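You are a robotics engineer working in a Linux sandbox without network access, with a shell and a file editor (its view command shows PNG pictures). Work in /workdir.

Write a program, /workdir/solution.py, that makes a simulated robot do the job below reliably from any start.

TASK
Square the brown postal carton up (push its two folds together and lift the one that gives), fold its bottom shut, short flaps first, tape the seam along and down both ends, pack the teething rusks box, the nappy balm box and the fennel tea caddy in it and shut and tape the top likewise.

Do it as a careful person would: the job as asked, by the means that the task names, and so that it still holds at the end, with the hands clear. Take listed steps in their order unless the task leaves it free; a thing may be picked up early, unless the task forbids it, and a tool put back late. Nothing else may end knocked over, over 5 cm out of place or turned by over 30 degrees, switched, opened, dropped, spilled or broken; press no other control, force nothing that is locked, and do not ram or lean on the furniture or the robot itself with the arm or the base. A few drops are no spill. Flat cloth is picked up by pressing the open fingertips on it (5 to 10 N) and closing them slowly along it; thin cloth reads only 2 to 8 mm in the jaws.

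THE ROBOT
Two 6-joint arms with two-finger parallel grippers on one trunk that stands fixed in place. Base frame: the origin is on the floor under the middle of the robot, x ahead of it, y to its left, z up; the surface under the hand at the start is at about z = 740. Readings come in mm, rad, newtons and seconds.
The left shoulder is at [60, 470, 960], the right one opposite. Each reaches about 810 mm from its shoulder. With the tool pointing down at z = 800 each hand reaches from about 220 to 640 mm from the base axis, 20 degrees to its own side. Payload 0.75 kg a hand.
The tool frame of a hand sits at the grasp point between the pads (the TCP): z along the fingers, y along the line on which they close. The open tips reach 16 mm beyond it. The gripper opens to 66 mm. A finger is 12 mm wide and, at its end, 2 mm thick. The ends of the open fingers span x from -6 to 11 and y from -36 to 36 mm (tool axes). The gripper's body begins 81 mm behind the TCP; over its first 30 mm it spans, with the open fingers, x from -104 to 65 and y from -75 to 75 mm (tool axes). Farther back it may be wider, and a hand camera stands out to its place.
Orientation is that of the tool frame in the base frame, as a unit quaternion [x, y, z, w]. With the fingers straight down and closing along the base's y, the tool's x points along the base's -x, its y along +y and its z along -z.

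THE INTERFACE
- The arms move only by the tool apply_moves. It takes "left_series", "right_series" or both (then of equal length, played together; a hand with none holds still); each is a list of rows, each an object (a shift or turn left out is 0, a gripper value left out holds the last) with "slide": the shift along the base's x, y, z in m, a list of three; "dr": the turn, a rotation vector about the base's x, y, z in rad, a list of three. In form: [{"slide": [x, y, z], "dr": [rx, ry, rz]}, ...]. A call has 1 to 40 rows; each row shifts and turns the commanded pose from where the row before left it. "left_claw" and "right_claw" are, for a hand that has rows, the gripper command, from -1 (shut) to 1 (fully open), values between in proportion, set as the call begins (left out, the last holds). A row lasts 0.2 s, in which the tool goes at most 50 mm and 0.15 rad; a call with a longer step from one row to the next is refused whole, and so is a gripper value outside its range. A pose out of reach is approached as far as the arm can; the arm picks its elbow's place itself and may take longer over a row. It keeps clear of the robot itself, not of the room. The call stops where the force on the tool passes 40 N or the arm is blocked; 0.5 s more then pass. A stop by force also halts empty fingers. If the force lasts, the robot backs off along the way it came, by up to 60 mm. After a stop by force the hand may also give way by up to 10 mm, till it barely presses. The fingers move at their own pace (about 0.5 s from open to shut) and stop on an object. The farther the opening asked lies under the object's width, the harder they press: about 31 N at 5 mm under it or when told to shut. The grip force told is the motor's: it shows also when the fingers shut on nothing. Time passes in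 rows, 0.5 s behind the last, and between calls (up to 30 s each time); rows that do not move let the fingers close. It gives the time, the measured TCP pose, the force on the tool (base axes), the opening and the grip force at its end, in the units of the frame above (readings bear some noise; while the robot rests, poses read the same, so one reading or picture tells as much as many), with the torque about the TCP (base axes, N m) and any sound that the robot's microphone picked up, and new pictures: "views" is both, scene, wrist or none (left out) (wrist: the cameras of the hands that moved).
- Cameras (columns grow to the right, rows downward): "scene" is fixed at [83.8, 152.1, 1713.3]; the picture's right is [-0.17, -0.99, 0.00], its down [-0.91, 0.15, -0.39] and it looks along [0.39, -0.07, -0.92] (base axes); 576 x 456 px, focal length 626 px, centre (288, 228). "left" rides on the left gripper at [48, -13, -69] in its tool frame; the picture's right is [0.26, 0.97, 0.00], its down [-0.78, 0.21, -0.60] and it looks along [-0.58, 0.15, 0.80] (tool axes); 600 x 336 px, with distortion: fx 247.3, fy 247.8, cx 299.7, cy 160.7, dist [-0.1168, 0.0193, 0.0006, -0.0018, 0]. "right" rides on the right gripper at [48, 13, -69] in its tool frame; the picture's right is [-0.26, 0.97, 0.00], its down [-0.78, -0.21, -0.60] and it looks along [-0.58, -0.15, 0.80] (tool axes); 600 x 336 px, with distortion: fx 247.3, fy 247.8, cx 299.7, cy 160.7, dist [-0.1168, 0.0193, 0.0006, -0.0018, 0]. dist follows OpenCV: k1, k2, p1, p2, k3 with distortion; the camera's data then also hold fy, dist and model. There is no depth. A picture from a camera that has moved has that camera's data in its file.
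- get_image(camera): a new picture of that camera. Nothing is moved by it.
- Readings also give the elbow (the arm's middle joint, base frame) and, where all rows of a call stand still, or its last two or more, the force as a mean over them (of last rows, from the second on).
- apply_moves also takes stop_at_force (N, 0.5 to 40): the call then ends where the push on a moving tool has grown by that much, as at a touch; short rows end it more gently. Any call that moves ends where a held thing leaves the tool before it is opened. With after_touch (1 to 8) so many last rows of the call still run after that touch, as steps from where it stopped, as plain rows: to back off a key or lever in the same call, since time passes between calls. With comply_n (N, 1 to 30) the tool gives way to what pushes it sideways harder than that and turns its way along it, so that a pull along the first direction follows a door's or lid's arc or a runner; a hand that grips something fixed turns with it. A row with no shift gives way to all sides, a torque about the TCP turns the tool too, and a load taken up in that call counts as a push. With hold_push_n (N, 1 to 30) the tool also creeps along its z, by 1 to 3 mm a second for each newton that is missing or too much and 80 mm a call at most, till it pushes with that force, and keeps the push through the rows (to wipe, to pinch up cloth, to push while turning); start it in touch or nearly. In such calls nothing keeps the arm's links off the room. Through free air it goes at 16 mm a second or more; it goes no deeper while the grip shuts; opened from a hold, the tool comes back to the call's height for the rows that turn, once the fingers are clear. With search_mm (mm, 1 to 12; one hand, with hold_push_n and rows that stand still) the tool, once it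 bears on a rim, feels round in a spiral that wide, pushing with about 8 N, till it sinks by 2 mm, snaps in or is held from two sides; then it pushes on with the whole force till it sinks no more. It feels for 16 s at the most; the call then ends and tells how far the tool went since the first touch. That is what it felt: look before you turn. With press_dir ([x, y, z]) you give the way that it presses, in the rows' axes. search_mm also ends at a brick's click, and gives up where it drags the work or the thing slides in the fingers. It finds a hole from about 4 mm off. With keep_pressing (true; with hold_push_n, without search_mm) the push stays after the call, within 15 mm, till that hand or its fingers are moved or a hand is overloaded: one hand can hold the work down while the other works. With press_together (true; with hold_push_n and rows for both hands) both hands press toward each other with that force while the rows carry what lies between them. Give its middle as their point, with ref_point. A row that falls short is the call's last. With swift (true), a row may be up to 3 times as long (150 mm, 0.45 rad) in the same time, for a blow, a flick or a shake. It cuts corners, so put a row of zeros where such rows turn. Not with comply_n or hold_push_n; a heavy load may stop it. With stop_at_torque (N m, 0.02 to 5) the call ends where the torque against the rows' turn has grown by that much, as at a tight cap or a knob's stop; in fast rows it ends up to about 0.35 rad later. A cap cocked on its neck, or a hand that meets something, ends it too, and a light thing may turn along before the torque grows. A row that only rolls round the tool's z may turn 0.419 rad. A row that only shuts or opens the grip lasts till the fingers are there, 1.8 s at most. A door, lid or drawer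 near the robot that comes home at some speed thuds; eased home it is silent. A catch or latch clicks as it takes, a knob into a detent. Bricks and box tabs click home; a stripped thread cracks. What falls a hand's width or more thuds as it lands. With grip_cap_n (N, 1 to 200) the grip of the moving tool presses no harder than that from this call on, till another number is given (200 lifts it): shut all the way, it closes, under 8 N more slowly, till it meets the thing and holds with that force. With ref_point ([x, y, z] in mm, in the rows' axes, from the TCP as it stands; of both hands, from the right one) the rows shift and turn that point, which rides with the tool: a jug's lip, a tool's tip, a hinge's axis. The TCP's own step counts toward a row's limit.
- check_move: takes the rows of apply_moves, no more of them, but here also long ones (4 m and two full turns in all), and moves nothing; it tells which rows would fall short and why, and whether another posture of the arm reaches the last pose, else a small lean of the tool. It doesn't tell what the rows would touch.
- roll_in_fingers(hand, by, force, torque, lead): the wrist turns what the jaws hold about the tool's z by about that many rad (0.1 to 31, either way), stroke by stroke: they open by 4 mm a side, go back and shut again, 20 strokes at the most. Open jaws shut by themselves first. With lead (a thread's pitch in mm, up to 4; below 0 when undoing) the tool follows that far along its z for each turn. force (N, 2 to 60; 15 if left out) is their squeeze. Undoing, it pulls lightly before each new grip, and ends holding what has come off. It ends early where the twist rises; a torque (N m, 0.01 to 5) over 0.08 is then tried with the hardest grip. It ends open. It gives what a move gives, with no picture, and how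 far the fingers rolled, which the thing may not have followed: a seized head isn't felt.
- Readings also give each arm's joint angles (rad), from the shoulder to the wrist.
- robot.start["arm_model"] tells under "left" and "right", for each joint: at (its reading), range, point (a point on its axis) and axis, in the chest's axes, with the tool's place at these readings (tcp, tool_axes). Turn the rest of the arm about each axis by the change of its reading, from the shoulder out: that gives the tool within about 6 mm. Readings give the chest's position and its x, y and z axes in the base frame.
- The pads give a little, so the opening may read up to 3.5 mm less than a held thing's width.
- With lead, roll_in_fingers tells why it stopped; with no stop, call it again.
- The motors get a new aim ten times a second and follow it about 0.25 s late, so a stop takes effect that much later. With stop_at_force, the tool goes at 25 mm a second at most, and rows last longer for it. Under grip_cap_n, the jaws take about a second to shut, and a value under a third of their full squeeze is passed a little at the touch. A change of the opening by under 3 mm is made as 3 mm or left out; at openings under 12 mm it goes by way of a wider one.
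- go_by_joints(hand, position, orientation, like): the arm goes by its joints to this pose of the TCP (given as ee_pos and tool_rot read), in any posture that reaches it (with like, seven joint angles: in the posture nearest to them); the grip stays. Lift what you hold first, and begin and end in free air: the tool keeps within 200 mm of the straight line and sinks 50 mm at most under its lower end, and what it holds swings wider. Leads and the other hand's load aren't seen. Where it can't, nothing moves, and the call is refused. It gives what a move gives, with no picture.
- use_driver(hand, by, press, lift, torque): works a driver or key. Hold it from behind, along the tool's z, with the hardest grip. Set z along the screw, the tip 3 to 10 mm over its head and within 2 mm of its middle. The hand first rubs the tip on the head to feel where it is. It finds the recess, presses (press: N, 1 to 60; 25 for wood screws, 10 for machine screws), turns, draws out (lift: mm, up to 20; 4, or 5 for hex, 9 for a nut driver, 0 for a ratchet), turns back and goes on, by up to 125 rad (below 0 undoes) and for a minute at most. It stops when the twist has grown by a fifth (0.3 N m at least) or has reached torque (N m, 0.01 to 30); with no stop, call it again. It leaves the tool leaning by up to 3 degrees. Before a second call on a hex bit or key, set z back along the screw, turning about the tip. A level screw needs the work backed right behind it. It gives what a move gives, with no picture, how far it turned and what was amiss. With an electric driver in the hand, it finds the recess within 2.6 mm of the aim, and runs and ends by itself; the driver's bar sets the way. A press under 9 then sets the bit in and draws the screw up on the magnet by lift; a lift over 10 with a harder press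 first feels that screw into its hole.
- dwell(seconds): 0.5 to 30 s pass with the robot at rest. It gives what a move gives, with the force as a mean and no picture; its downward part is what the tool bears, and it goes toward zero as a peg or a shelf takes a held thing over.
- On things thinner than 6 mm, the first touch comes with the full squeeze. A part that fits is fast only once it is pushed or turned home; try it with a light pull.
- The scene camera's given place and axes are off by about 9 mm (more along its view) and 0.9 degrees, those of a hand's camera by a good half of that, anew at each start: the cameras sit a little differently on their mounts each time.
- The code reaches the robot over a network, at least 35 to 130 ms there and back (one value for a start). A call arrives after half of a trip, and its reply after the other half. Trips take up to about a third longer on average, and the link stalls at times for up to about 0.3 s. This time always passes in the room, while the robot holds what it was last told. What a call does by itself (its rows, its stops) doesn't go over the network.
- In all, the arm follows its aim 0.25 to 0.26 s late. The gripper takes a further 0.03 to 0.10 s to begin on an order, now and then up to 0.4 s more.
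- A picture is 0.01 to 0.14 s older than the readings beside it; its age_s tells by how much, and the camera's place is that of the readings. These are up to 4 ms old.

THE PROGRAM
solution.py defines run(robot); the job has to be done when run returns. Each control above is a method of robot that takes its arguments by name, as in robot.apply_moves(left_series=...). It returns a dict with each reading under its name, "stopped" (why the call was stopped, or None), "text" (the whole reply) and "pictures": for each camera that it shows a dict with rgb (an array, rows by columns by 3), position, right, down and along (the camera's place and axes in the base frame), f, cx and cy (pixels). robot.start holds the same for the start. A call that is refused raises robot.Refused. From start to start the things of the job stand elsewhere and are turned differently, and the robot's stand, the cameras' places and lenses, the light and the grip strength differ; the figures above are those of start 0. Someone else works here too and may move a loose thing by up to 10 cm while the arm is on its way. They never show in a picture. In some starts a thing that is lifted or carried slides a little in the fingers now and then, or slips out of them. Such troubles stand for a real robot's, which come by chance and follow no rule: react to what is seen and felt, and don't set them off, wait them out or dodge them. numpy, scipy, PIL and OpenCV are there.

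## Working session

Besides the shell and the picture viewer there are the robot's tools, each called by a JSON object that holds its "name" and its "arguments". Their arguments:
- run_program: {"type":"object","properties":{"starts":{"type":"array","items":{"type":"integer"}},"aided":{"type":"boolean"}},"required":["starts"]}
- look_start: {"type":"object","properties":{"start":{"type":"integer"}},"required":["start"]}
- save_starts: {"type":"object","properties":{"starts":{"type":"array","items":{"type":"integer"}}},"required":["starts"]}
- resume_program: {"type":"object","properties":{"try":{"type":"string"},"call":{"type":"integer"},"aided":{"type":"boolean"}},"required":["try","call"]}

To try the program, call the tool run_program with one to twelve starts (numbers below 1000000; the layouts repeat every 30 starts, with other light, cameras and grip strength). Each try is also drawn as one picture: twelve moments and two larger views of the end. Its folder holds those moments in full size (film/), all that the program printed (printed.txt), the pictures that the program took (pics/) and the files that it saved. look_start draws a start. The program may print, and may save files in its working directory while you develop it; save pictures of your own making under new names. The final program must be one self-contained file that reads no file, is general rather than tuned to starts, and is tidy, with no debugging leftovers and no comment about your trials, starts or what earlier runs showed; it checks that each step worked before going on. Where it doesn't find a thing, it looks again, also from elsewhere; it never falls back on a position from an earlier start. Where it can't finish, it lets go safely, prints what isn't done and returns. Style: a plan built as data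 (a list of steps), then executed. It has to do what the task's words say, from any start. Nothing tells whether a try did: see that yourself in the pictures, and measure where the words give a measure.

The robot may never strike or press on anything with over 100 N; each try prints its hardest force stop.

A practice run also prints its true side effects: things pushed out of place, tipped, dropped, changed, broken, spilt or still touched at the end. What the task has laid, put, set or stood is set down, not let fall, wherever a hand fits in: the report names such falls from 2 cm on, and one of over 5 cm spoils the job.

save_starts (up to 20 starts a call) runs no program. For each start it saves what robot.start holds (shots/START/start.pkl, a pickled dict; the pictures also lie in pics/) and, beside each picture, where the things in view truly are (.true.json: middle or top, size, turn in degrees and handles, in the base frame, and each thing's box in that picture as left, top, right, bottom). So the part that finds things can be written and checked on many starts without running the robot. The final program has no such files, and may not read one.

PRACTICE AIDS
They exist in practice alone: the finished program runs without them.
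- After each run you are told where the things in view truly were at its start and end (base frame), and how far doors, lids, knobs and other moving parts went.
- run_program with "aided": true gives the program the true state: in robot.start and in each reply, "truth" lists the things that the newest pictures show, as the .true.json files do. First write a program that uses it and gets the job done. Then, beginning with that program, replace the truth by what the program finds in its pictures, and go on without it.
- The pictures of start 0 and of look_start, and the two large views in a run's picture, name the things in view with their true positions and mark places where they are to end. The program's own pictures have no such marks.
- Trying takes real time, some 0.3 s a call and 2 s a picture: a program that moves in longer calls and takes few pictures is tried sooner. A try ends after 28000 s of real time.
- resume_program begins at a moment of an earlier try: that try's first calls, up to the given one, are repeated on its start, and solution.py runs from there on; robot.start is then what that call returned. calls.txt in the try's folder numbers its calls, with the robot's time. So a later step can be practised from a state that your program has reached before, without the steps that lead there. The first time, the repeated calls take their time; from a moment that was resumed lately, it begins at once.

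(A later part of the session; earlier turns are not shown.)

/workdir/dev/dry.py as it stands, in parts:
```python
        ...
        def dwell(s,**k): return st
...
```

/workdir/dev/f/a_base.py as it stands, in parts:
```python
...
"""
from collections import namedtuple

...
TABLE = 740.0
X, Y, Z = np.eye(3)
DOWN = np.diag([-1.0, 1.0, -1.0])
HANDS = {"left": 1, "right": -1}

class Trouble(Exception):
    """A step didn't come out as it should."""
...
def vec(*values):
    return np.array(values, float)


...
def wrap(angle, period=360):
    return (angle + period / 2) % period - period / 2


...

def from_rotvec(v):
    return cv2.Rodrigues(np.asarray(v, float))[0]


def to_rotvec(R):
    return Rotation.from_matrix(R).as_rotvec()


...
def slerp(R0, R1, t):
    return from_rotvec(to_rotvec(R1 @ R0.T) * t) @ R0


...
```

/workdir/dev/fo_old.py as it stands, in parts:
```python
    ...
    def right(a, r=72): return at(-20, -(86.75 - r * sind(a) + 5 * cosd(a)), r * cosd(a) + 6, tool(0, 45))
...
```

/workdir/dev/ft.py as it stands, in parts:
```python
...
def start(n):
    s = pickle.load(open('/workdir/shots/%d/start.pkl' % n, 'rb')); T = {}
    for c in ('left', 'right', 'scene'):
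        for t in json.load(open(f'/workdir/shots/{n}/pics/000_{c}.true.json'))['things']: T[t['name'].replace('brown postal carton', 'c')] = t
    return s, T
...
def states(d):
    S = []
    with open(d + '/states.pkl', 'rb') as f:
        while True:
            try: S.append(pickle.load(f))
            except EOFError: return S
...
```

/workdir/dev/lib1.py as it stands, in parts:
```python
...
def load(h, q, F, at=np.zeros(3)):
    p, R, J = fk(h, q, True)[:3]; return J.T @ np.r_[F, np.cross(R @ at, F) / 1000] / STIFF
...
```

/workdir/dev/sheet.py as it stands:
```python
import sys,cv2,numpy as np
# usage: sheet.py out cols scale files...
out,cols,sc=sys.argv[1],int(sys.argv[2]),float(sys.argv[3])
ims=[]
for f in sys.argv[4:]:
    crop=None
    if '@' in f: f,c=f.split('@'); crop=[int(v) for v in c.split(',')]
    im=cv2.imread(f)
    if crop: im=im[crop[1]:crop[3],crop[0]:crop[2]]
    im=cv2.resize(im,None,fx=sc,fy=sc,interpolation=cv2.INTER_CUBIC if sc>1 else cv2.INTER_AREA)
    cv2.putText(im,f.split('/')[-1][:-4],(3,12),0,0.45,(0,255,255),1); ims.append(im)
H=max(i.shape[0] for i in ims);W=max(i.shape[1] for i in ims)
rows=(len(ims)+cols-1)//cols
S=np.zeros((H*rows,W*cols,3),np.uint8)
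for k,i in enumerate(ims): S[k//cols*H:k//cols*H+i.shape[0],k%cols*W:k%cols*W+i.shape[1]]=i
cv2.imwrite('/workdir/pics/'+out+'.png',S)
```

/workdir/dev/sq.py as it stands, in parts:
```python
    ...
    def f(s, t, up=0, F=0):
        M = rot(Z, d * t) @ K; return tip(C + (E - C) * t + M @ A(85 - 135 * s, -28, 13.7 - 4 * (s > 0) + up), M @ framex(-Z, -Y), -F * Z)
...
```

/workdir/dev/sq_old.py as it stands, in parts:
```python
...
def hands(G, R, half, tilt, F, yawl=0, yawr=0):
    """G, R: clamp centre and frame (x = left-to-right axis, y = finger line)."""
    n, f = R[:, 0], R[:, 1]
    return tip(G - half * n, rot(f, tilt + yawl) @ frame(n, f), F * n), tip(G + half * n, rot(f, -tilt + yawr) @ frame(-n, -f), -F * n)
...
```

```bash
cd /workdir; cat dev/ft.py dev/t_cal.py dev/t_goods.py dev/t_gun.py dev/t_held.py; cat dev/L dev/LS dev/TP dev/R dev/build.sh dev/dry.py
```

```text
# offline helpers for the final code
import pickle, json, glob, sys, os, time
for f in os.environ.get('F', 'a_base b_arm c_see d_models').split(): exec(compile(open('/workdir/dev/f/%s.py' % f).read(), f, 'exec'))
np.set_printoptions(precision=1, suppress=True, linewidth=200)
def start(n):
    s = pickle.load(open('/workdir/shots/%d/start.pkl' % n, 'rb')); T = {}
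    for c in ('left', 'right', 'scene'):
        for t in json.load(open(f'/workdir/shots/{n}/pics/000_{c}.true.json'))['things']: T[t['name'].replace('brown postal carton', 'c')] = t
    return s, T
def hp(s, h): return np.array(s[h + '_ee_pos'], float), Rotation.from_quat(s[h + '_tool_rot']).as_matrix()
def draw(view, parts, err=None, sc=2, crop=None, text=''):
    im = cv2.resize(view.rgb[..., ::-1], None, fx=sc, fy=sc, interpolation=cv2.INTER_CUBIC); ends, share, n, col = outline(view, parts, err, 3)
    px = (view.project(points_on(parts, ends, share), err) + .5) * sc - .5
    for p, e in zip(px, col): cv2.circle(im, tuple(np.round(p * 16).astype(int).tolist()), 10, (0, 255, 0) if e else (255, 255, 0), -1, cv2.LINE_AA, 4)
    if crop:
        c = np.clip((px.max(0) + px.min(0)) / 2 if len(px) else 0 * view.size, vec(*crop) / 2, vec(*im.shape[1::-1]) - vec(*crop) / 2).astype(int); im = im[c[1] - crop[1] // 2:c[1] + crop[1] // 2, c[0] - crop[0] // 2:c[0] + crop[0] // 2].copy()
    cv2.putText(im, str(text), (3, 12), 0, .45, (0, 255, 255), 1); return im
def sheet(ims, cols, name='a'):
    H = max(i.shape[0] for i in ims); W = max(i.shape[1] for i in ims); S = np.zeros((H * ((len(ims) + cols - 1) // cols), W * cols, 3), np.uint8)
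    for k, i in enumerate(ims): S[k // cols * H:k // cols * H + i.shape[0], k % cols * W:k % cols * W + i.shape[1]] = i
    cv2.imwrite('/workdir/pics/%s.png' % name, S)
def states(d):
    S = []
    with open(d + '/states.pkl', 'rb') as f:
        while True:
            try: S.append(pickle.load(f))
            except EOFError: return S
def pic(path):
    j = json.load(open(path[:-4] + '.json')); j['rgb'] = cv2.imread(path)[..., ::-1]; return j
def runpics(d):
    """{(call time order)}: list of (name, picture, state)"""
    S = states(d); out = {}
    for f in sorted(glob.glob(d + '/pics/*_*.png')):
        nm = os.path.basename(f)[:-4]; P = pic(f); cam = nm[4:]
        if cam != 'scene':
            st = min(S, key=lambda s: np.linalg.norm(hp(s, cam)[0] + hp(s, cam)[1] @ vec(48, -13 * HANDS[cam], -69) - P['position'])); out[nm] = (P, st)
        else: out[nm] = (P, None)
    return out, S
def truths(S):
    T = {}
    for s in S:
        for t in s['truth']: T.setdefault(t['name'].replace('brown postal carton', 'c'), t)
    return T
def mount_fit(pics):
    V = []
    for P, p, R in pics:
        v = View(P, np.zeros(2)); v.eye = v.pivot = R.T @ (v.eye - p); v.axes = R.T @ v.axes; v.blind = place(fingers(66, 31, 60, 2, 'hand'), np.zeros(3), np.eye(3)); V.append(v)
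    tips = place(fingers(66, 0, 35), np.zeros(3), np.eye(3))
    return fit(V, lambda x: [(tips, x)] * len(V), np.zeros(6), [.3] * 3 + [5] * 3, 35, 200)
def wview(P, st, h, mount, white):
    p, R = hp(st, h); v = View(P, white); v.correct(np.r_[R @ mount[:3], R @ mount[3:]]); v.pivot = p
    v.blind = place(fingers(st[h + '_grip_width'], -1, 80, 1.5, 'hand'), p, R); return v
def jq(s, h): return np.delete(vec(*s[h + '_joint angles']), 2)
def sview(P, st, err, white):
    v = View(P, white); v.correct(err); v.pivot = v.eye; v.blind = sum([arm_parts(h, jq(st, h), st[h + '_grip_width']) for h in HANDS], []); return v
def true_tube(st):
    T = {t['name'].replace('brown postal carton', 'c'): t for t in st['truth']}; P, Q, D, E = [], [], [], []; th = 88; fl = np.full(8, np.nan)
    for k, sg in (('c left wall', 0), ('c right wall', 0), ('c back wall', 1)):
        if k in T: th = 180 - T[k]['now'] if sg else T[k]['now']
    d = vec(cosd(th), 0, sind(th)); mid = dict(front=-86.75 * d, back=86.75 * d, left=-121.75 * X, right=121.75 * X); ax = dict(front=-X, back=X, left=d, right=-d)
    for k, t in T.items():
        w = k.split()
        if k == 'c': P.append(mid['front']); Q.append(t['centre'])
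        elif w[0] == 'c' and w[-1] == 'wall': P.append(mid[w[1]]); Q.append(t['centre'])
        elif w[0] == 'c' and w[-1] == 'flap':
            e = 1 if w[2] == 'top' else -1; fl[list(mid).index(w[1]) + 2 + 2 * e] = t['now']
            P.append(mid[w[1]] + e * Y * (47 if w[1] in ('left', 'right') else 50.5)); Q.append(t['pivot']); D.append(-e * ax[w[1]] * 60); E.append(vec(*t['axis']) * 60)
    if len(P) < 2 or not D: return None
    P, Q = np.array(P), np.array(Q); R = Rotation.align_vectors(np.r_[Q - Q.mean(0), E], np.r_[P - P.mean(0), D])[0].as_matrix()
    return Tube(Q.mean(0) - R @ P.mean(0), R, th, fl)
def true_gun(st, Rk):
    g = [t for t in st['truth'] if t['name'] == 'red tape gun']
    if not g: return None
    g = g[0]; c = vec(*g['centre']); d = vec(*g['handles'][0]) - c; z = unit(Rk[:, 2] * vec(1, 1, 0) + 1e-6 * X) * sind(g['tilt']) + Z * cosd(g['tilt'])
    return c, Rotation.align_vectors([d, z * 60], [vec(-93.7, -17.5, 0), Z * 60])[0].as_matrix()
exec(open('/workdir/dev/ft.py').read())
ims = []; CAL = {}
for n in (30, 31, 34, 36, 37, 39, 43, 49):
    Q, S = runpics('/workdir/runs/076_start%d' % n); T = start(n - 30)[1]; c = vec(*T['c']['centre'][:2], T['c']['yaw']); CAL[n] = {}
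    for h in HANDS:
        m = mount_fit([(Q[k + h][0], *hp(Q[k + h][1], h)) for k in ('000_', '002_')]); white = View(Q['002_' + h][0]).white; CAL[n][h] = (m.x, white)
        ks = ['002_' + h] + sorted(k for k in Q if k.endswith(h))[-2:]; line = '%d %s m%s %s w%s' % (n, h[0], m.x[3:], m.found * 100, white * 100)
        for k in ks:
            v = wview(*Q[k], h, m.x, white); parts = lying(*c).parts()
            f = fit([v], lambda x: [(parts, x)], np.zeros(6), [2.5] * 3 + [3] * 3, 40, 100); line += ' | %s %d' % (f.x, f.found[0] * 100)
            if n in (30, 43): ims.append(draw(v, parts, f.x, .85, text=k))
        print(line)
    v = View(Q['001_scene'][0]); f = fit([v], lambda x: [(parts, x)], np.zeros(6), [.55] * 3 + [7, 7, 12], 25); print('   scene', f.x, f.found, v.white * 100)
sheet(ims, 3); pickle.dump(CAL, open('/tmp/cal.pkl', 'wb'))
exec(open('/workdir/dev/ft.py').read())
CAL = pickle.load(open('/tmp/cal.pkl', 'rb')); ims = []; COL = {}
G = {'teething rusks box': [block((-52.5, 52.5), (-23, 23), (0, 70))], 'nappy balm box': [block((-55, 55), (-20, 20), (0, 34))], 'fennel tea caddy': [drum(0, 0, 26.5, (0, 72))]}
for n in CAL:
    Q, S = runpics('/workdir/runs/076_start%d' % n); T = truths(S); m, white = CAL[n]['left']; ks = sorted(k for k in Q if k.endswith('left'))
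    parts = sum([place(G[g], at_height(T[g]['centre'], 744), rot(Z, T[g]['yaw'])) for g in G], [])
    for k in [ks[1], ks[2], ks[4], ks[6]]:
        v = wview(*Q[k], 'left', m, white); f = fit([v], lambda x: [(parts, x)], np.zeros(6), [2] * 3 + [1.5] * 3, 25, 150)
        if n in (31, 37): ims.append(draw(v, parts, f.x, 1.5, (380, 400), '%s %s' % (k, f.found * 100)))
        px = np.mgrid[0:600:2, 0:336:2].reshape(2, -1).T.astype(float); r, w, N = cast(parts + v.blind, v.camera(f.x)[0], v.rays(px, f.x))
        for i, g in enumerate(G):
            for face, sel in (('top', N[:, 2] > .9), ('long', np.abs(N @ parts[i].axes[:, 1]) > .7), ('end', np.abs(N @ parts[i].axes[:, 0]) > .7)):
                q = px[(w == i) & sel]
                if len(q) > 40: COL.setdefault((g[:8], face), []).append([np.median(v.read(a, q)) for a in (v.warm, v.sunny)])
for k, c in COL.items(): print(k, len(c), np.percentile(c, [10, 50, 90], axis=0).T * 100)
sheet(ims, 4)
exec(open('/workdir/dev/ft.py').read())
CAL = pickle.load(open('/tmp/cal.pkl', 'rb')); COL = {}; D = []
def gun(s): return [block(s[0:2], s[2:4], s[4:6], ''), drum(s[6], s[7], s[8], s[9:11], ''), drum(s[6], s[7], s[11], (s[10] - 2, s[10] + .3), 'hub'), drum(s[12], s[13], s[14], (-25, s[15]), '')]
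def gun(s): return [block(s[0:2], s[2:4], s[4:6], 'red'), drum(s[6], s[7], s[8], s[9:11], 'orange'), drum(s[6], s[7], s[11], (s[10] - 2, s[10] + .3), 'red'), drum(s[12], s[13], s[14], (-25, s[15]), '')]
for n in CAL:
    Q, S = runpics('/workdir/runs/076_start%d' % n); T = truths(S); m, white = CAL[n]['right']; ks = sorted(k for k in Q if k.endswith('right'))
    D.append((T['red tape gun'], [wview(*Q[k], 'right', m, white) for k in ks[1:4]]))
S = vec(-153.5, -25, -28.3, -8, -12.5, 12.5, 33.3, 8.8, 52.8, -23.3, 25, 38, 141.5, -51, 11.7, 23); sg = [2, 2, 1.5, 1.5, 2, 2, 1.5, 1.5, 1.5, 1, 1.5, 1.5, 2, 2, 1, 2]
for it in range(4):
    Xs = []; ims = []
    for g, V in D:
        P = lambda x: place(gun(x[9:]), vec(*g['centre']), rot(Z, g['yaw'])); E = lambda x, k: np.r_[x[:3], 0, 0, 0] if k == 0 else x[3:9]
        f = fit(V, lambda x: [(P(x), E(x, k)) for k in range(3)], [0] * 9 + list(S), [2] * 6 + [1] * 3 + sg, 25, 100); Xs.append(f.x)
        if it == 3:
            print(f.found * 100, f.x[:9]); ims += [draw(V[k], P(f.x), E(f.x, k), 1.5, (380, 400)) for k in (0, 2)]
            for k, v in enumerate(V):
                px = np.mgrid[0:600:2, 0:336:2].reshape(2, -1).T.astype(float); r, w, N = cast(P(f.x) + v.blind, v.camera(E(f.x, k))[0], v.rays(px, E(f.x, k)))
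                for i in range(3):
                    for face, sel in (('top', N[:, 2] > .9), ('side', N[:, 2] < .1)):
                        q = px[(w == i) & sel]
                        if len(q) > 40: COL.setdefault((i, face), []).append([np.median(v.read(a, q)) for a in (v.warm, v.sunny)])
    S = np.median(Xs, 0)[9:]; print(S, np.std(Xs, 0)[9:])
for k, c in COL.items(): print(k, len(c), *np.percentile(c, [10, 50, 90], axis=0).T * 100)
sheet(ims[:8], 4)
exec(open('/workdir/dev/ft.py').read())
GRIP = vec(-44, -17.5, 2); GRIP_R = rot(Y, -12) @ DOWN; ROLLER = vec(142.5, -51.5, 0); ims = []
for n in (34, 39, 49):
    d = '/workdir/runs/077_start%d' % n; S = states(d); T = start(n - 30)[1]; v = View(pic(d + '/pics/001_scene.png')); white = v.white
    parts = lying(*T['c']['centre'][:2], T['c']['yaw']).parts(); err = fit([v], lambda x: [(parts, x)], np.zeros(6), [.55] * 3 + [7, 7, 12], 25).x
    N = [int(f[:3]) for f in sorted(os.listdir(d + '/pics')) if f.endswith('scene.png')]; n0 = [k for k in N if all(k + i in N for i in range(12))][0]
    i0 = [i for i, s in enumerate(S) if pickle.loads(s['bot'])['carry']['right'][2] > 3][0]
    for k in (1, 3, 6, 11, 15, 20, 24, 28, 31):
        if n0 + k not in N: continue
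        st = S[i0 + k]; v = sview(pic(d + '/pics/%03d_scene.png' % (n0 + k)), st, err, white); p, R = hp(st, 'right'); Rk = R @ GRIP_R.T
        tg = true_gun(st, Rk); tube = true_tube(st)
        if tube: keep = tube
        tube = keep._replace(flaps=vec(90, 90, 95, 95, 0, 0, 0, 0)); cp = tube.parts()
        def pose(x): Q = from_rotvec(np.radians(x[:3])) @ Rk @ rot(Z, x[6]); return p + x[3:6] - Q @ GRIP, Q
        f = fit([v], lambda x: [(place(GUN, *pose(x)) + cp, None)], np.zeros(7), [2.5] * 3 + [2.5] * 3 + [6], 15)
        c, Q = pose(f.x); K = rot(Z, 12)
        if tg: print(n, k, 'err', K.T @ (c + Q @ ROLLER - tg[0] - tg[1] @ ROLLER), 'kin', K.T @ (p + Rk @ (ROLLER - GRIP) - tg[0] - tg[1] @ ROLLER), f.x, f.spread[:3], f.found * 100)
        if k in (3, 11, 20, 28): 
            im = draw(v, place(GUN, c, Q) + cp, None, 1.7, (380, 380), '%d %d' % (n, k)); ims.append(im)
sheet(ims, 4)
cat $(ls -d /workdir/runs/* | tail -${2:-1} | head -1)/log.txt | tail -n +${1:-1}
#!/bin/bash
# short log of the last N runs: last carton line of each step
for d in $(ls -d /workdir/runs/* | tail -${1:-1}); do echo "## $d"; grep -E "=====|carton|STOP|!!|FAIL|fold|off|touch" $d/log.txt | cut -c1-130 | awk '/=====/{if(l)print "   " l; printf "%s %s %d |", $2,$3,$4; l=""; next} /^carton/{l=$0; next} {print} END{print l}'; done
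#!/usr/bin/env python3
# TP rundir [k]: compact taping log
import sys,re
L=[l for l in open(sys.argv[1]+'/log.txt') if ' kin ' in l or '=====' in l and 'seal' in l]; k=0
for l in L:
    if '=====' in l: k+=1; print('\n'+l.strip()); continue
    if len(sys.argv)>2 and k!=int(sys.argv[2]): continue
    m=re.match(r'\d+ \((.*)\) kin \[(.*?)\] (\S+) true \[(.*?)\] (\S+) ax \[(.*?)\].* T (\S+) w (\S+) D(\d+) ?(.*)',l)
    w=re.sub(r'[(), ]+',' ',m[1]).split()
    print('%s/%s%s>%s p%s T%s%s |'%(w[0],w[1],'/F'+w[3] if len(w)>3 else '',m[4].replace(' ',','),m[5],m[7],' '+re.sub('[^a-z,]','',m[10]) if m[10] else ''),end=' ')
#!/usr/bin/env python3
# R RUN CALL [v]: build solution.py with the Bot state of that moment, then dry-run it
import sys,os
sys.path.insert(0,'/workdir/dev'); import dry
d,S=dry.states(sys.argv[1]); t={int(l.split()[0]):float(l.split()[1]) for l in open(d+'/calls.txt')}; t[0]=0
st=min([s for s in S if s['time_s']<=t[int(sys.argv[2])]+.15][::-1],key=lambda s:abs(s['time_s']-t[int(sys.argv[2])]))
os.chdir('/workdir/dev'); src=''.join(open(f).read() for f in open('FILES').read().split())
if 'bot' in st: src+='\nSTATE = %r\n'%st['bot']
open('/workdir/solution.py','w').write(src)
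os.system('python3 dry.py %s 2>&1 | grep -v roller | tail -40'%' '.join(sys.argv[1:]))
#!/bin/bash
cd /workdir/dev; cat "$@" > ../solution.py; python3 -m py_compile ../solution.py
# dry.py RUN CALL : run solution.py against a perfect follower from that call's saved state
import sys,os,pickle,glob,runpy,numpy as np
from scipy.spatial.transform import Rotation as Rot
def states(run):
    d=glob.glob('/workdir/runs/%s*'%run)[0]; S=[]
    with open(d+'/states.pkl','rb') as f:
        while True:
            try: S.append(pickle.load(f))
            except EOFError: break
    return d,S
if __name__=='__main__':
    d,S=states(sys.argv[1]); t={int(l.split()[0]):float(l.split()[1]) for l in open(d+'/calls.txt')}; t[0]=0
    st=min(S,key=lambda s:abs(s['time_s']-t[int(sys.argv[2])])); st.setdefault('stopped',None); st['text']=''; st.pop('bot',None); st.pop('heard',None)
    os.makedirs('/tmp/dry',exist_ok=True); os.chdir('/tmp/dry'); [os.remove(f) for f in glob.glob('*')]
    M=runpy.run_path('/workdir/solution.py'); low={}
    class R:
        start=st
        def dwell(s,**k): return st
        get_image=dwell
        def dry(s,b,T,cm):
            for h in T:
                q=b.q(h)
                for p,Rr,F in cm[h]: q=M['ik'](h,p,Rr,q)
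                p=p+np.array([0,0,max(0,744-(p+16*Rr[:,2])[2])]); st[h+'_ee_pos']=list(p); st[h+'_tool_rot']=Rot.from_matrix(Rr).as_quat(); st[h+'_joint angles']=list(np.insert(q,2,0))
            st['stopped']=None; b.last=st
    try: M['run'](R())
    finally: os.system("grep -v carton log.txt | %s | sed 's/ e \\[.*\\] w/ w/' | cut -c1-200"%('cat' if len(sys.argv)>3 else "grep '!!'"))
```

```bash
cd /workdir; df -h . | tail -1; grep -h STOP runs/0[4-7]*/log.txt | sed 's/[0-9]\+/N/g' | sort | uniq -c | sort -rn | cut -c1-330 | head; dev/TP runs/077_start34 1; echo; head -5 runs/077_start34/calls.txt | cut -c1-200; grep -l get_image runs/*/calls.txt | head -3
```

```text
/dev/vda        252G  2.4G   79G   3% /
     26 STOP stopped in row N (right hand): the force on the tool passed its limit at N N (the readings are from after the stop); the commanded pose is now the measured one
      6 STOP stopped in row N (left hand): the force on the tool passed its limit at N N (the readings are from after the stop); the commanded pose is now the measured one
      1 STOP stopped in row N (right hand): the held thing left the tool; the commanded pose is now the measured one
      1 STOP stopped in row N (left hand): the arm was blocked; the commanded pose is now the measured one
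      1 STOP stopped in row N (left hand): the arm was blocked (hand on the other arm); the commanded pose is now the measured one

===== 10 seal 294.7
160/50/F0>154,-110,49 p57 T0.16 | 160/40>155,0,32 p57 T0.15 | 162/10>155,-2,1 p57 T0.15 | 162/-42>155,2,-50 p59 T0.26 | 135/-42/F-3>135,-1,-48 p76 T-0.79 rip | 135/-42/F-4.2>134,-2,-48 p76 T-0.89 | 135/-42/F-5>135,-3,-48 p75 T-0.87 | 135/-42/F-5.8>135,-2,-48 p75 T-1.0 | 135/-42/F-6.6>135,-4,-48 p75 T-1.0 | 135/-30/F-6.6>133,-3,-39 p75 T-1.06 | 135/-18/F-6.6>135,-3,-28 p75 T-0.98 rip | 135/-6/F-6.6>135,-2,-15 p73 T-0.69 rip | 132/18>128,-1,8 p59 T0.23 | 114/18>113,-2,10 p55 T0.19 | 112/10/F-1.5>120,2,11 p50 T-0.95 rip | 95/10/F-1.5>110,-2,10 p49 T-0.83 | 80/10/F-1.5>97,-2,10 p49 T-0.84 rip | 60/10/F-1.5>76,-1,10 p49 T-0.84 rip | 35/10/F-1.5>51,-1,9 p49 T-0.86 rip | 10/10/F-1.5>24,-1,10 p48 T-0.83 rip | -15/10/F-1.5>-2,-2,10 p45 T-0.84 rip,rip | -40/10/F-1.5>-26,-1,9 p42 T-0.95 rip | -65/10/F-1.5>-52,-1,11 p37 T-0.77 rip | -90/10/F-1.5>-82,0,9 p33 T-0.87 rip,rip | -116/10/F-1.5>-109,-1,10 p27 T-0.89 rip | -143/12>-145,1,5 p28 T0.29 | -143/-6>-145,0,-14 p28 T0.41 | -135/-6>-138,0,-13 p28 T0.29 | -135/2/F6>-136,0,-10 p30 T0.86 rip | -135/-8/F7>-137,-7,-31 p32 T0.93 rip | -135/-18/F7>-136,-2,-40 p32 T0.84 | -135/-28/F7>-137,1,-50 p32 T0.79 rip | -157/6>-177,3,-20 p45 T0.3 | -165/60>-186,-2,35 p53 T0.31 snap | -100/85/F0>-126,-204,64 p68 T0.13 | 
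===== 22 seal 733.2

1 3.6 s apply_moves
2 7.6 s apply_moves
3 9.0 s apply_moves
4 10.0 s apply_moves
5 10.9 s apply_moves
runs/044_start5/calls.txt
runs/045_start5/calls.txt
```

```bash
cd /workdir; python3 dev/sheet.py a 3 0.8 runs/076_start31/pics/002_left.png runs/076_start37/pics/002_left.png runs/076_start43/pics/002_left.png runs/076_start31/pics/002_right.png runs/076_start37/pics/002_right.png runs/076_start43/pics/002_right.png
```

```text
(no output)
```

View /workdir/pics/a.png

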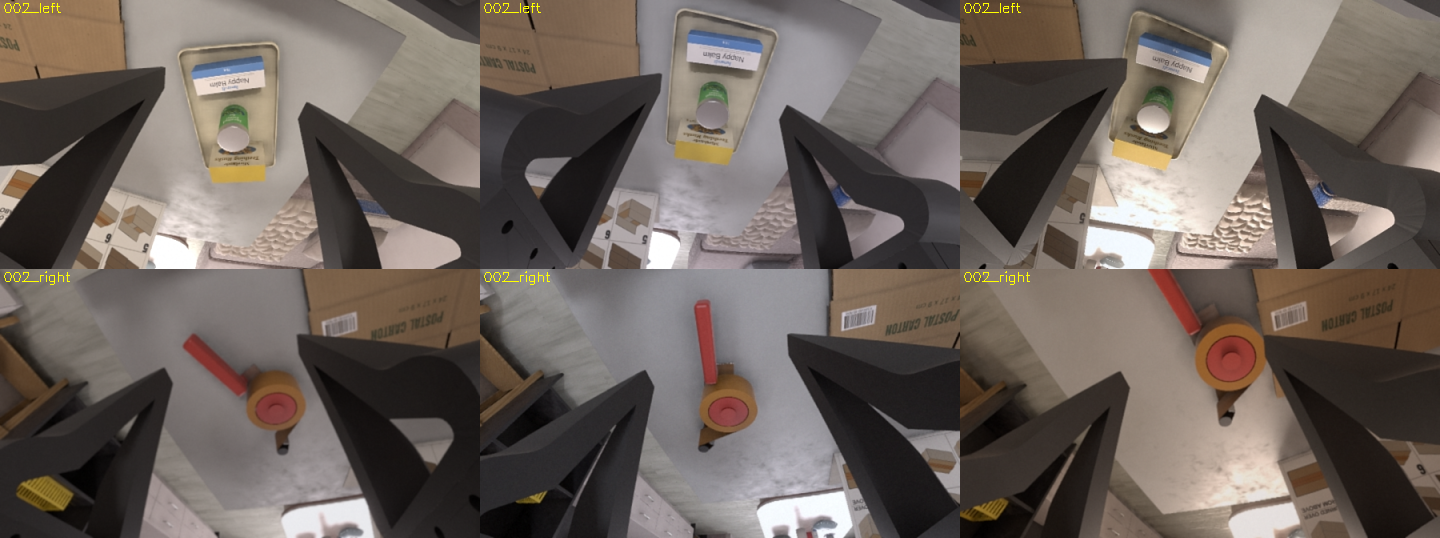

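```bash
cd /workdir
cat > dev/f/b_arm.py <<'E'
# ---------------------------------------------------------------- moving the arms

TO_ELBOW, FOREARM, TO_TCP, TO_TIP = vec(59.55, 0, 300), 300.0, 199.7, 16.0
STIFFNESS = vec(80, 220, 180, 25, 40, 15)
PLAY = np.radians([0.13, 0.25, 0.23, 0.2, 0.15, 0.17])
PLAY_PER_GIVE = vec(0, 0.5, 0.3, 0, 0, 0.2)
OPEN = 66.0

Arm = namedtuple("Arm", "position axes jacobian elbow wrist")
Pose = namedtuple("Pose", "position axes force", defaults=[ZERO])
Load = namedtuple("Load", "weight centre contact", defaults=[0, ZERO, ZERO])


def tip_at(point, axes, force=ZERO):
    """The pose that has the fingertips at this point, pushing with this force."""
    return Pose(point - TO_TIP * axes[:, 2], axes, force)


def moved(pose, shift):
    return pose._replace(position=pose.position + shift)


def between(one, other, t):
    return Pose(mix(one.position, other.position, t), slerp(one.axes, other.axes, t), mix(one.force, other.force, t))


def both(pose, *waypoints):
    """A path for each hand: pose(side, *waypoint), where side is 1 on the left and -1 on the right."""
    return {hand: [pose(side, *waypoint) for waypoint in waypoints] for hand, side in HANDS.items()}


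def shoulder(hand):
    return vec(60, 470 * HANDS[hand], 960)


def forward(hand, q):
    """Where an arm's parts are at these joint angles."""
    side, base = -HANDS[hand], shoulder(hand)
    waist = from_rotvec(side * q[0] * Z)
    elbow = base + waist @ from_rotvec(q[1] * Y) @ TO_ELBOW
    forearm = waist @ from_rotvec((q[1] + q[2]) * Y)
    wrist = elbow + FOREARM * forearm[:, 2]
    rolled = forearm @ from_rotvec(side * q[3] * Z)
    axes = rolled @ from_rotvec(q[4] * Y) @ from_rotvec(side * q[5] * Z)
    position = wrist + TO_TCP * axes[:, 2]
    hinges = vec(side * Z, waist[:, 1], waist[:, 1], side * forearm[:, 2], rolled[:, 1], side * axes[:, 2])
    levers = position - vec(base, base, elbow, wrist, wrist, wrist)
    return Arm(position, axes, np.c_[np.cross(hinges, levers) / 1000, hinges].T, elbow, wrist)


def inverse(hand, pose, near=None):
    """The joint angles for a pose of the tool: those nearest to `near`, or those with the wrist unwound."""
    side, upper = -HANDS[hand], np.linalg.norm(TO_ELBOW)
    to_wrist = pose.position - TO_TCP * pose.axes[:, 2] - shoulder(hand)
    cosine = (to_wrist @ to_wrist - upper ** 2 - FOREARM ** 2) / (2 * upper * FOREARM)
    if cosine > 1.02:
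        raise Trouble(f"the {hand} hand can't reach {pose.position.round()}")
    bend, crook = np.arccos(min(cosine, 1)), np.arctan2(TO_ELBOW[0], TO_ELBOW[2])
    waist = np.arctan2(to_wrist[1], to_wrist[0])
    lean = np.arctan2(np.hypot(*to_wrist[:2]), to_wrist[2])
    lean -= np.arctan2(FOREARM * np.sin(bend), upper + FOREARM * np.cos(bend))
    M = (from_rotvec(waist * Z) @ from_rotvec((lean + bend) * Y)).T @ pose.axes
    q = vec(side * waist, lean - crook, bend + crook, side * np.arctan2(M[1, 2], M[0, 2]),
            np.arccos(np.clip(M[2, 2], -1, 1)), side * np.arctan2(M[2, 1], -M[2, 0]))
    if near is None:
        return q
    postures = [q, q * vec(1, 1, 1, 1, -1, 1) + vec(0, 0, 0, np.pi, 0, np.pi)]
    postures = [near + wrap(posture - near, 2 * np.pi) for posture in postures]
    return min(postures, key=lambda posture: np.abs(posture - near).sum())


def sag(arm, hand):
    """How far the soft joints give under the arm's own weight."""
    def lever(point, pivot, joint):
        return np.cross(point - pivot, Z) @ arm.jacobian[3:, joint] / 1000

    return np.radians([0, lever(1.1 * arm.elbow + 1.2 * arm.wrist + 0.5 * arm.position, 2.8 * shoulder(hand), 1),
                       lever(0.4 * arm.wrist + 1.2 * arm.position, 1.6 * arm.elbow, 2),
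                       2.2 * lever(arm.position, arm.wrist, 3), 1.2 * lever(arm.position, arm.wrist, 4), 0])


def strain(arm, force, point):
    """How far the joints must be driven on for a point of the tool to exert this force."""
    return arm.jacobian.T @ np.r_[force, np.cross(arm.axes @ point, force) / 1000] / STIFFNESS


class Hand:
    """One arm. `pose` is where its tool is read to be and `goal` where it should be. `aim` is what the motors are
    told, which lies beyond the goal by as much as the joints give under weight, friction and the wanted push."""

    def __init__(self, name, readings):
        self.name = name
        self.read(readings)
        self.load = Load()
        self.slack = np.zeros(6)
        self.goal = self.pose
        self.aim = self.aims([self.goal])[0]

    def read(self, readings):
        self.pose = Pose(vec(*readings[f"{self.name}_ee_pos"]),
                         Rotation.from_quat(readings[f"{self.name}_tool_rot"]).as_matrix())
        self.tip = self.pose.position + TO_TIP * self.pose.axes[:, 2]
        self.joints = np.delete(readings[f"{self.name}_joint angles"], 2)
        self.force = vec(*readings[f"{self.name}_force"])
        self.opening = readings[f"{self.name}_grip_width"]

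    def aims(self, poses):
        q, driven, aims = self.joints, None, []
        for pose in [self.goal] + poses:
            q = inverse(self.name, pose, q)
            arm = forward(self.name, q)
            push = strain(arm, pose.force, self.load.contact)
            if driven is not None:
                self.slack = np.clip(self.slack + np.degrees(q + push - driven) / 0.15, -1, 1)
                give = push + sag(arm, self.name) + strain(arm, self.load.weight * Z, self.load.centre)
                aims.append(Pose(*forward(self.name, q + give + (PLAY + PLAY_PER_GIVE * abs(give)) * self.slack)[:2]))
            driven = q + push
        return aims

    def row(self, aim):
        slide, turn = aim.position - self.aim.position, to_rotvec(aim.axes @ self.aim.axes.T)
        slide = np.round(slide * 49 / max(49, np.linalg.norm(slide)), 1)
        turn = np.round(turn * 0.147 / max(0.147, np.linalg.norm(turn)), 3)
        self.aim = Pose(self.aim.position + slide, from_rotvec(turn) @ self.aim.axes)
        return {"slide": np.round(slide / 1000, 4).tolist(), "dr": turn.tolist()}

    def trim(self, gain=0.7, along=None):
        """Has the next move make up for the miss of the last one, which must not be due to a touch."""
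        miss = self.pose.position - self.goal.position
        if along is None:
            turn = from_rotvec(gain * to_rotvec(self.pose.axes @ self.goal.axes.T))
            self.aim = Pose(self.aim.position + gain * miss, turn @ self.aim.axes)
        else:
            self.aim = moved(self.aim, gain * (miss @ along) * along)


class Arms:
    """Both arms. Paths are given as left=... and right=..., each a pose or a list of poses."""

    def __init__(self, robot):
        self.robot = robot
        self.hands = {name: Hand(name, robot.start) for name in HANDS}
        self.left, self.right = self.hands.values()
        self.heard = ""

    def note(self, reply):
        for hand in self.hands.values():
            hand.read(reply)
        self.heard += str(reply.get("heard") or "")
        return reply

    def go(self, speed=30, turn=0.11, rest=1, options=None, **paths):
        """Follows the paths together, at most `speed` mm and `turn` rad a row, and rests for some rows."""
        paths = {name: path if isinstance(path, list) else [path] for name, path in paths.items()}
        poses = {name: [self.hands[name].goal] for name in paths}
        for k in range(max(map(len, paths.values()))):
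            legs = {name: (poses[name][-1], path[min(k, len(path) - 1)]) for name, path in paths.items()}
            count = max(max(np.linalg.norm(b.position - a.position) / speed, np.linalg.norm(b.force - a.force) / 3,
                            np.linalg.norm(to_rotvec(b.axes @ a.axes.T)) / turn, 1) for a, b in legs.values())
            for name, leg in legs.items():
                poses[name] += [between(*leg, t) for t in np.linspace(0, 1, 1 + int(np.ceil(count)))[1:]]
        aims = {name: self.hands[name].aims(row[1:] + row[-1:] * rest) for name, row in poses.items()}
        for name, row in poses.items():
            self.hands[name].goal = row[-1]
        self.heard = ""
        self.play(aims, options or {})

    def play(self, aims, options):
        """Sends the rows. A stop slackens both arms; after a first or a harmless one they take up their way again."""
        stops = 0
        while any(aims.values()):
            rows = {f"{name}_series": [self.hands[name].row(aim) for aim in row[:40]] for name, row in aims.items()}
            why = self.note(self.robot.apply_moves(**rows, **options))["stopped"]
            if not why:
                aims = {name: row[40:] for name, row in aims.items()}
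                continue
            stops += 1
            reached = int((re.findall(r"row (\d+)", why) or [1])[0])
            left_over = max(1, len(next(iter(aims.values()))) - reached + 1)
            for name, hand in self.hands.items():
                row = aims.get(name, [hand.aim] * left_over)[-left_over:]
                aims[name] = [between(hand.pose, row[0], t) for t in np.linspace(0, 1, 6)[1:]] + row
                hand.aim = hand.pose
            if stops > (3 if "left the tool" in why else 1):
                for hand in self.hands.values():
                    hand.goal = hand.pose
                raise Trouble(why)

    def fly(self, speed=30, **paths):
        """Follows paths that end in free air."""
        self.go(speed, **paths)
        for name in paths:
            self.hands[name].trim()

    def swing(self, **poses):
        """Goes through free air by turning each joint evenly."""
        ends = {name: (inverse(name, self.hands[name].goal, self.hands[name].joints), inverse(name, pose))
                for name, pose in poses.items()}
        shares = np.linspace(0, 1, 2 + int(max(np.abs(b - a).max() for a, b in ends.values()) / 0.2))[1:]
        self.fly(**{name: [Pose(*forward(name, mix(*end, t))[:2]) for t in shares] for name, end in ends.items()})

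    def grip(self, force=200, **openings):
        """Sets the fingers' opening; 0 shuts them, with at most this force."""
        options = {f"{name}_claw": min(1.0, 2 * opening / OPEN - 1) for name, opening in openings.items()}
        self.go(rest=3 if force == 200 else 7, options={**options, "grip_cap_n": force},
                **{name: self.hands[name].goal for name in openings})

    def touch(self, **poses):
        """Lowers the hands in small steps until they stop following; gives how far above their poses that was."""
        step, height, heights = 2.5, 7.0, {}
        self.go(5, **{name: moved(pose, height * Z) for name, pose in poses.items()})
        free = {name: (self.hands[name].pose.position[2] - self.hands[name].goal.position[2], self.hands[name].force[2])
                for name in poses}
        while len(heights) < len(poses):
            height -= step
            if height < -18:
                raise Trouble("the fingers met nothing")
            before = {name: self.hands[name].pose.position[2] for name in poses if name not in heights}
            self.go(4, **{name: moved(poses[name], height * Z) for name in before})
            for name, was in before.items():
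                hand, (miss, force) = self.hands[name], free[name]
                z = hand.pose.position[2]
                if hand.force[2] - force > 12 or (was - z < 0.2 * step and z - hand.goal.position[2] - miss > 3):
                    heights[name] = z - poses[name].position[2]
        return heights

    def wait(self, seconds):
        self.note(self.robot.dwell(seconds=seconds))


E
python3 - <<'E'
p='/workdir/dev/f/a_base.py'; s=open(p).read()
s=s.replace('from collections import namedtuple','import re\nfrom collections import namedtuple').replace('X, Y, Z = np.eye(3)\n','X, Y, Z = np.eye(3)\nZERO = np.zeros(3)\n')
s=s.replace('def from_rotvec','def mix(one, other, t):\n    return one + (other - one) * t\n\n\ndef from_rotvec')
open(p,'w').write(s)
E
grep -n "get_image" -B1 -A1 runs/045_start5/calls.txt | head; ls runs/045_start5; python3 -c "
import pickle;s=pickle.load(open('shots/3/start.pkl','rb'));print(s.keys());print({k:v for k,v in s['pictures']['left'].items() if k!='rgb'})"; grep -n "heard" -r runs/077_start34/log.txt | head -2;  python3 - <<'E'
exec(open('/workdir/dev/ft.py').read())
S=states('/workdir/runs/077_start34'); print([ (s.get('heard')) for s in S if s.get('heard')][:40]); print([k for k in S[5] ])
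S=states('/workdir/runs/077_start42'); print([s['stopped'] for s in S if s.get('stopped')])
E
```

```text
90-90 305.5 s apply_moves
91:91 305.5 s get_image
calls.txt
film
film.png
log.txt
pics
printed.txt
solution.py
states.pkl
dict_keys(['stopped', 'text', 'time_s', 'left_ee_pos', 'left_tool_rot', 'left_force', 'left_ft_torque', 'left_grip_width', 'left_grasp_force', 'left_joint angles', 'left_elbow', 'right_ee_pos', 'right_tool_rot', 'right_force', 'right_ft_torque', 'right_grip_width', 'right_grasp_force', 'right_joint angles', 'right_elbow', 'chest position', 'chest axes', 'pictures', 'arm_model'])
{'position': array([ 354.7,  378.6, 1161.4]), 'right': array([-0.2555,  0.9668,  0.005 ]), 'down': array([0.7843, 0.2041, 0.5859]), 'along': array([ 0.5655,  0.1536, -0.8103]), 'f': 247.3, 'cx': 299.7, 'cy': 160.7, 'fy': 247.8, 'dist': array([-0.1168,  0.0193,  0.0006, -0.0018,  0.    ]), 'model': 'radial', 'age_s': 0.019}
['rip', 'rip', 'rip', 'rip', 'rip', 'rip', 'rip', 'rip', 'rip, rip', 'rip', 'rip', 'rip, rip', 'rip', 'rip', 'rip', 'rip', 'snap', 'rip', 'rip', 'rip', 'rip', 'rip', 'rip', 'rip', 'rip', 'rip', 'rip, rip', 'rip', 'rip, rip', 'rip', 'rip', 'rip', 'rip', 'snap, rip', 'snap']
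['bot', 'stopped', 'time_s', 'left_ee_pos', 'left_tool_rot', 'left_force', 'left_ft_torque', 'left_grip_width', 'left_grasp_force', 'left_joint angles', 'left_elbow', 'right_ee_pos', 'right_tool_rot', 'right_force', 'right_ft_torque', 'right_grip_width', 'right_grasp_force', 'right_joint angles', 'right_elbow', "left joints allow a turn about the tool's z of", "right joints allow a turn about the tool's z of", 'chest position', 'chest axes', 'truth']
['stopped in row 5 (right hand): the held thing left the tool; the commanded pose is now the measured one']
```

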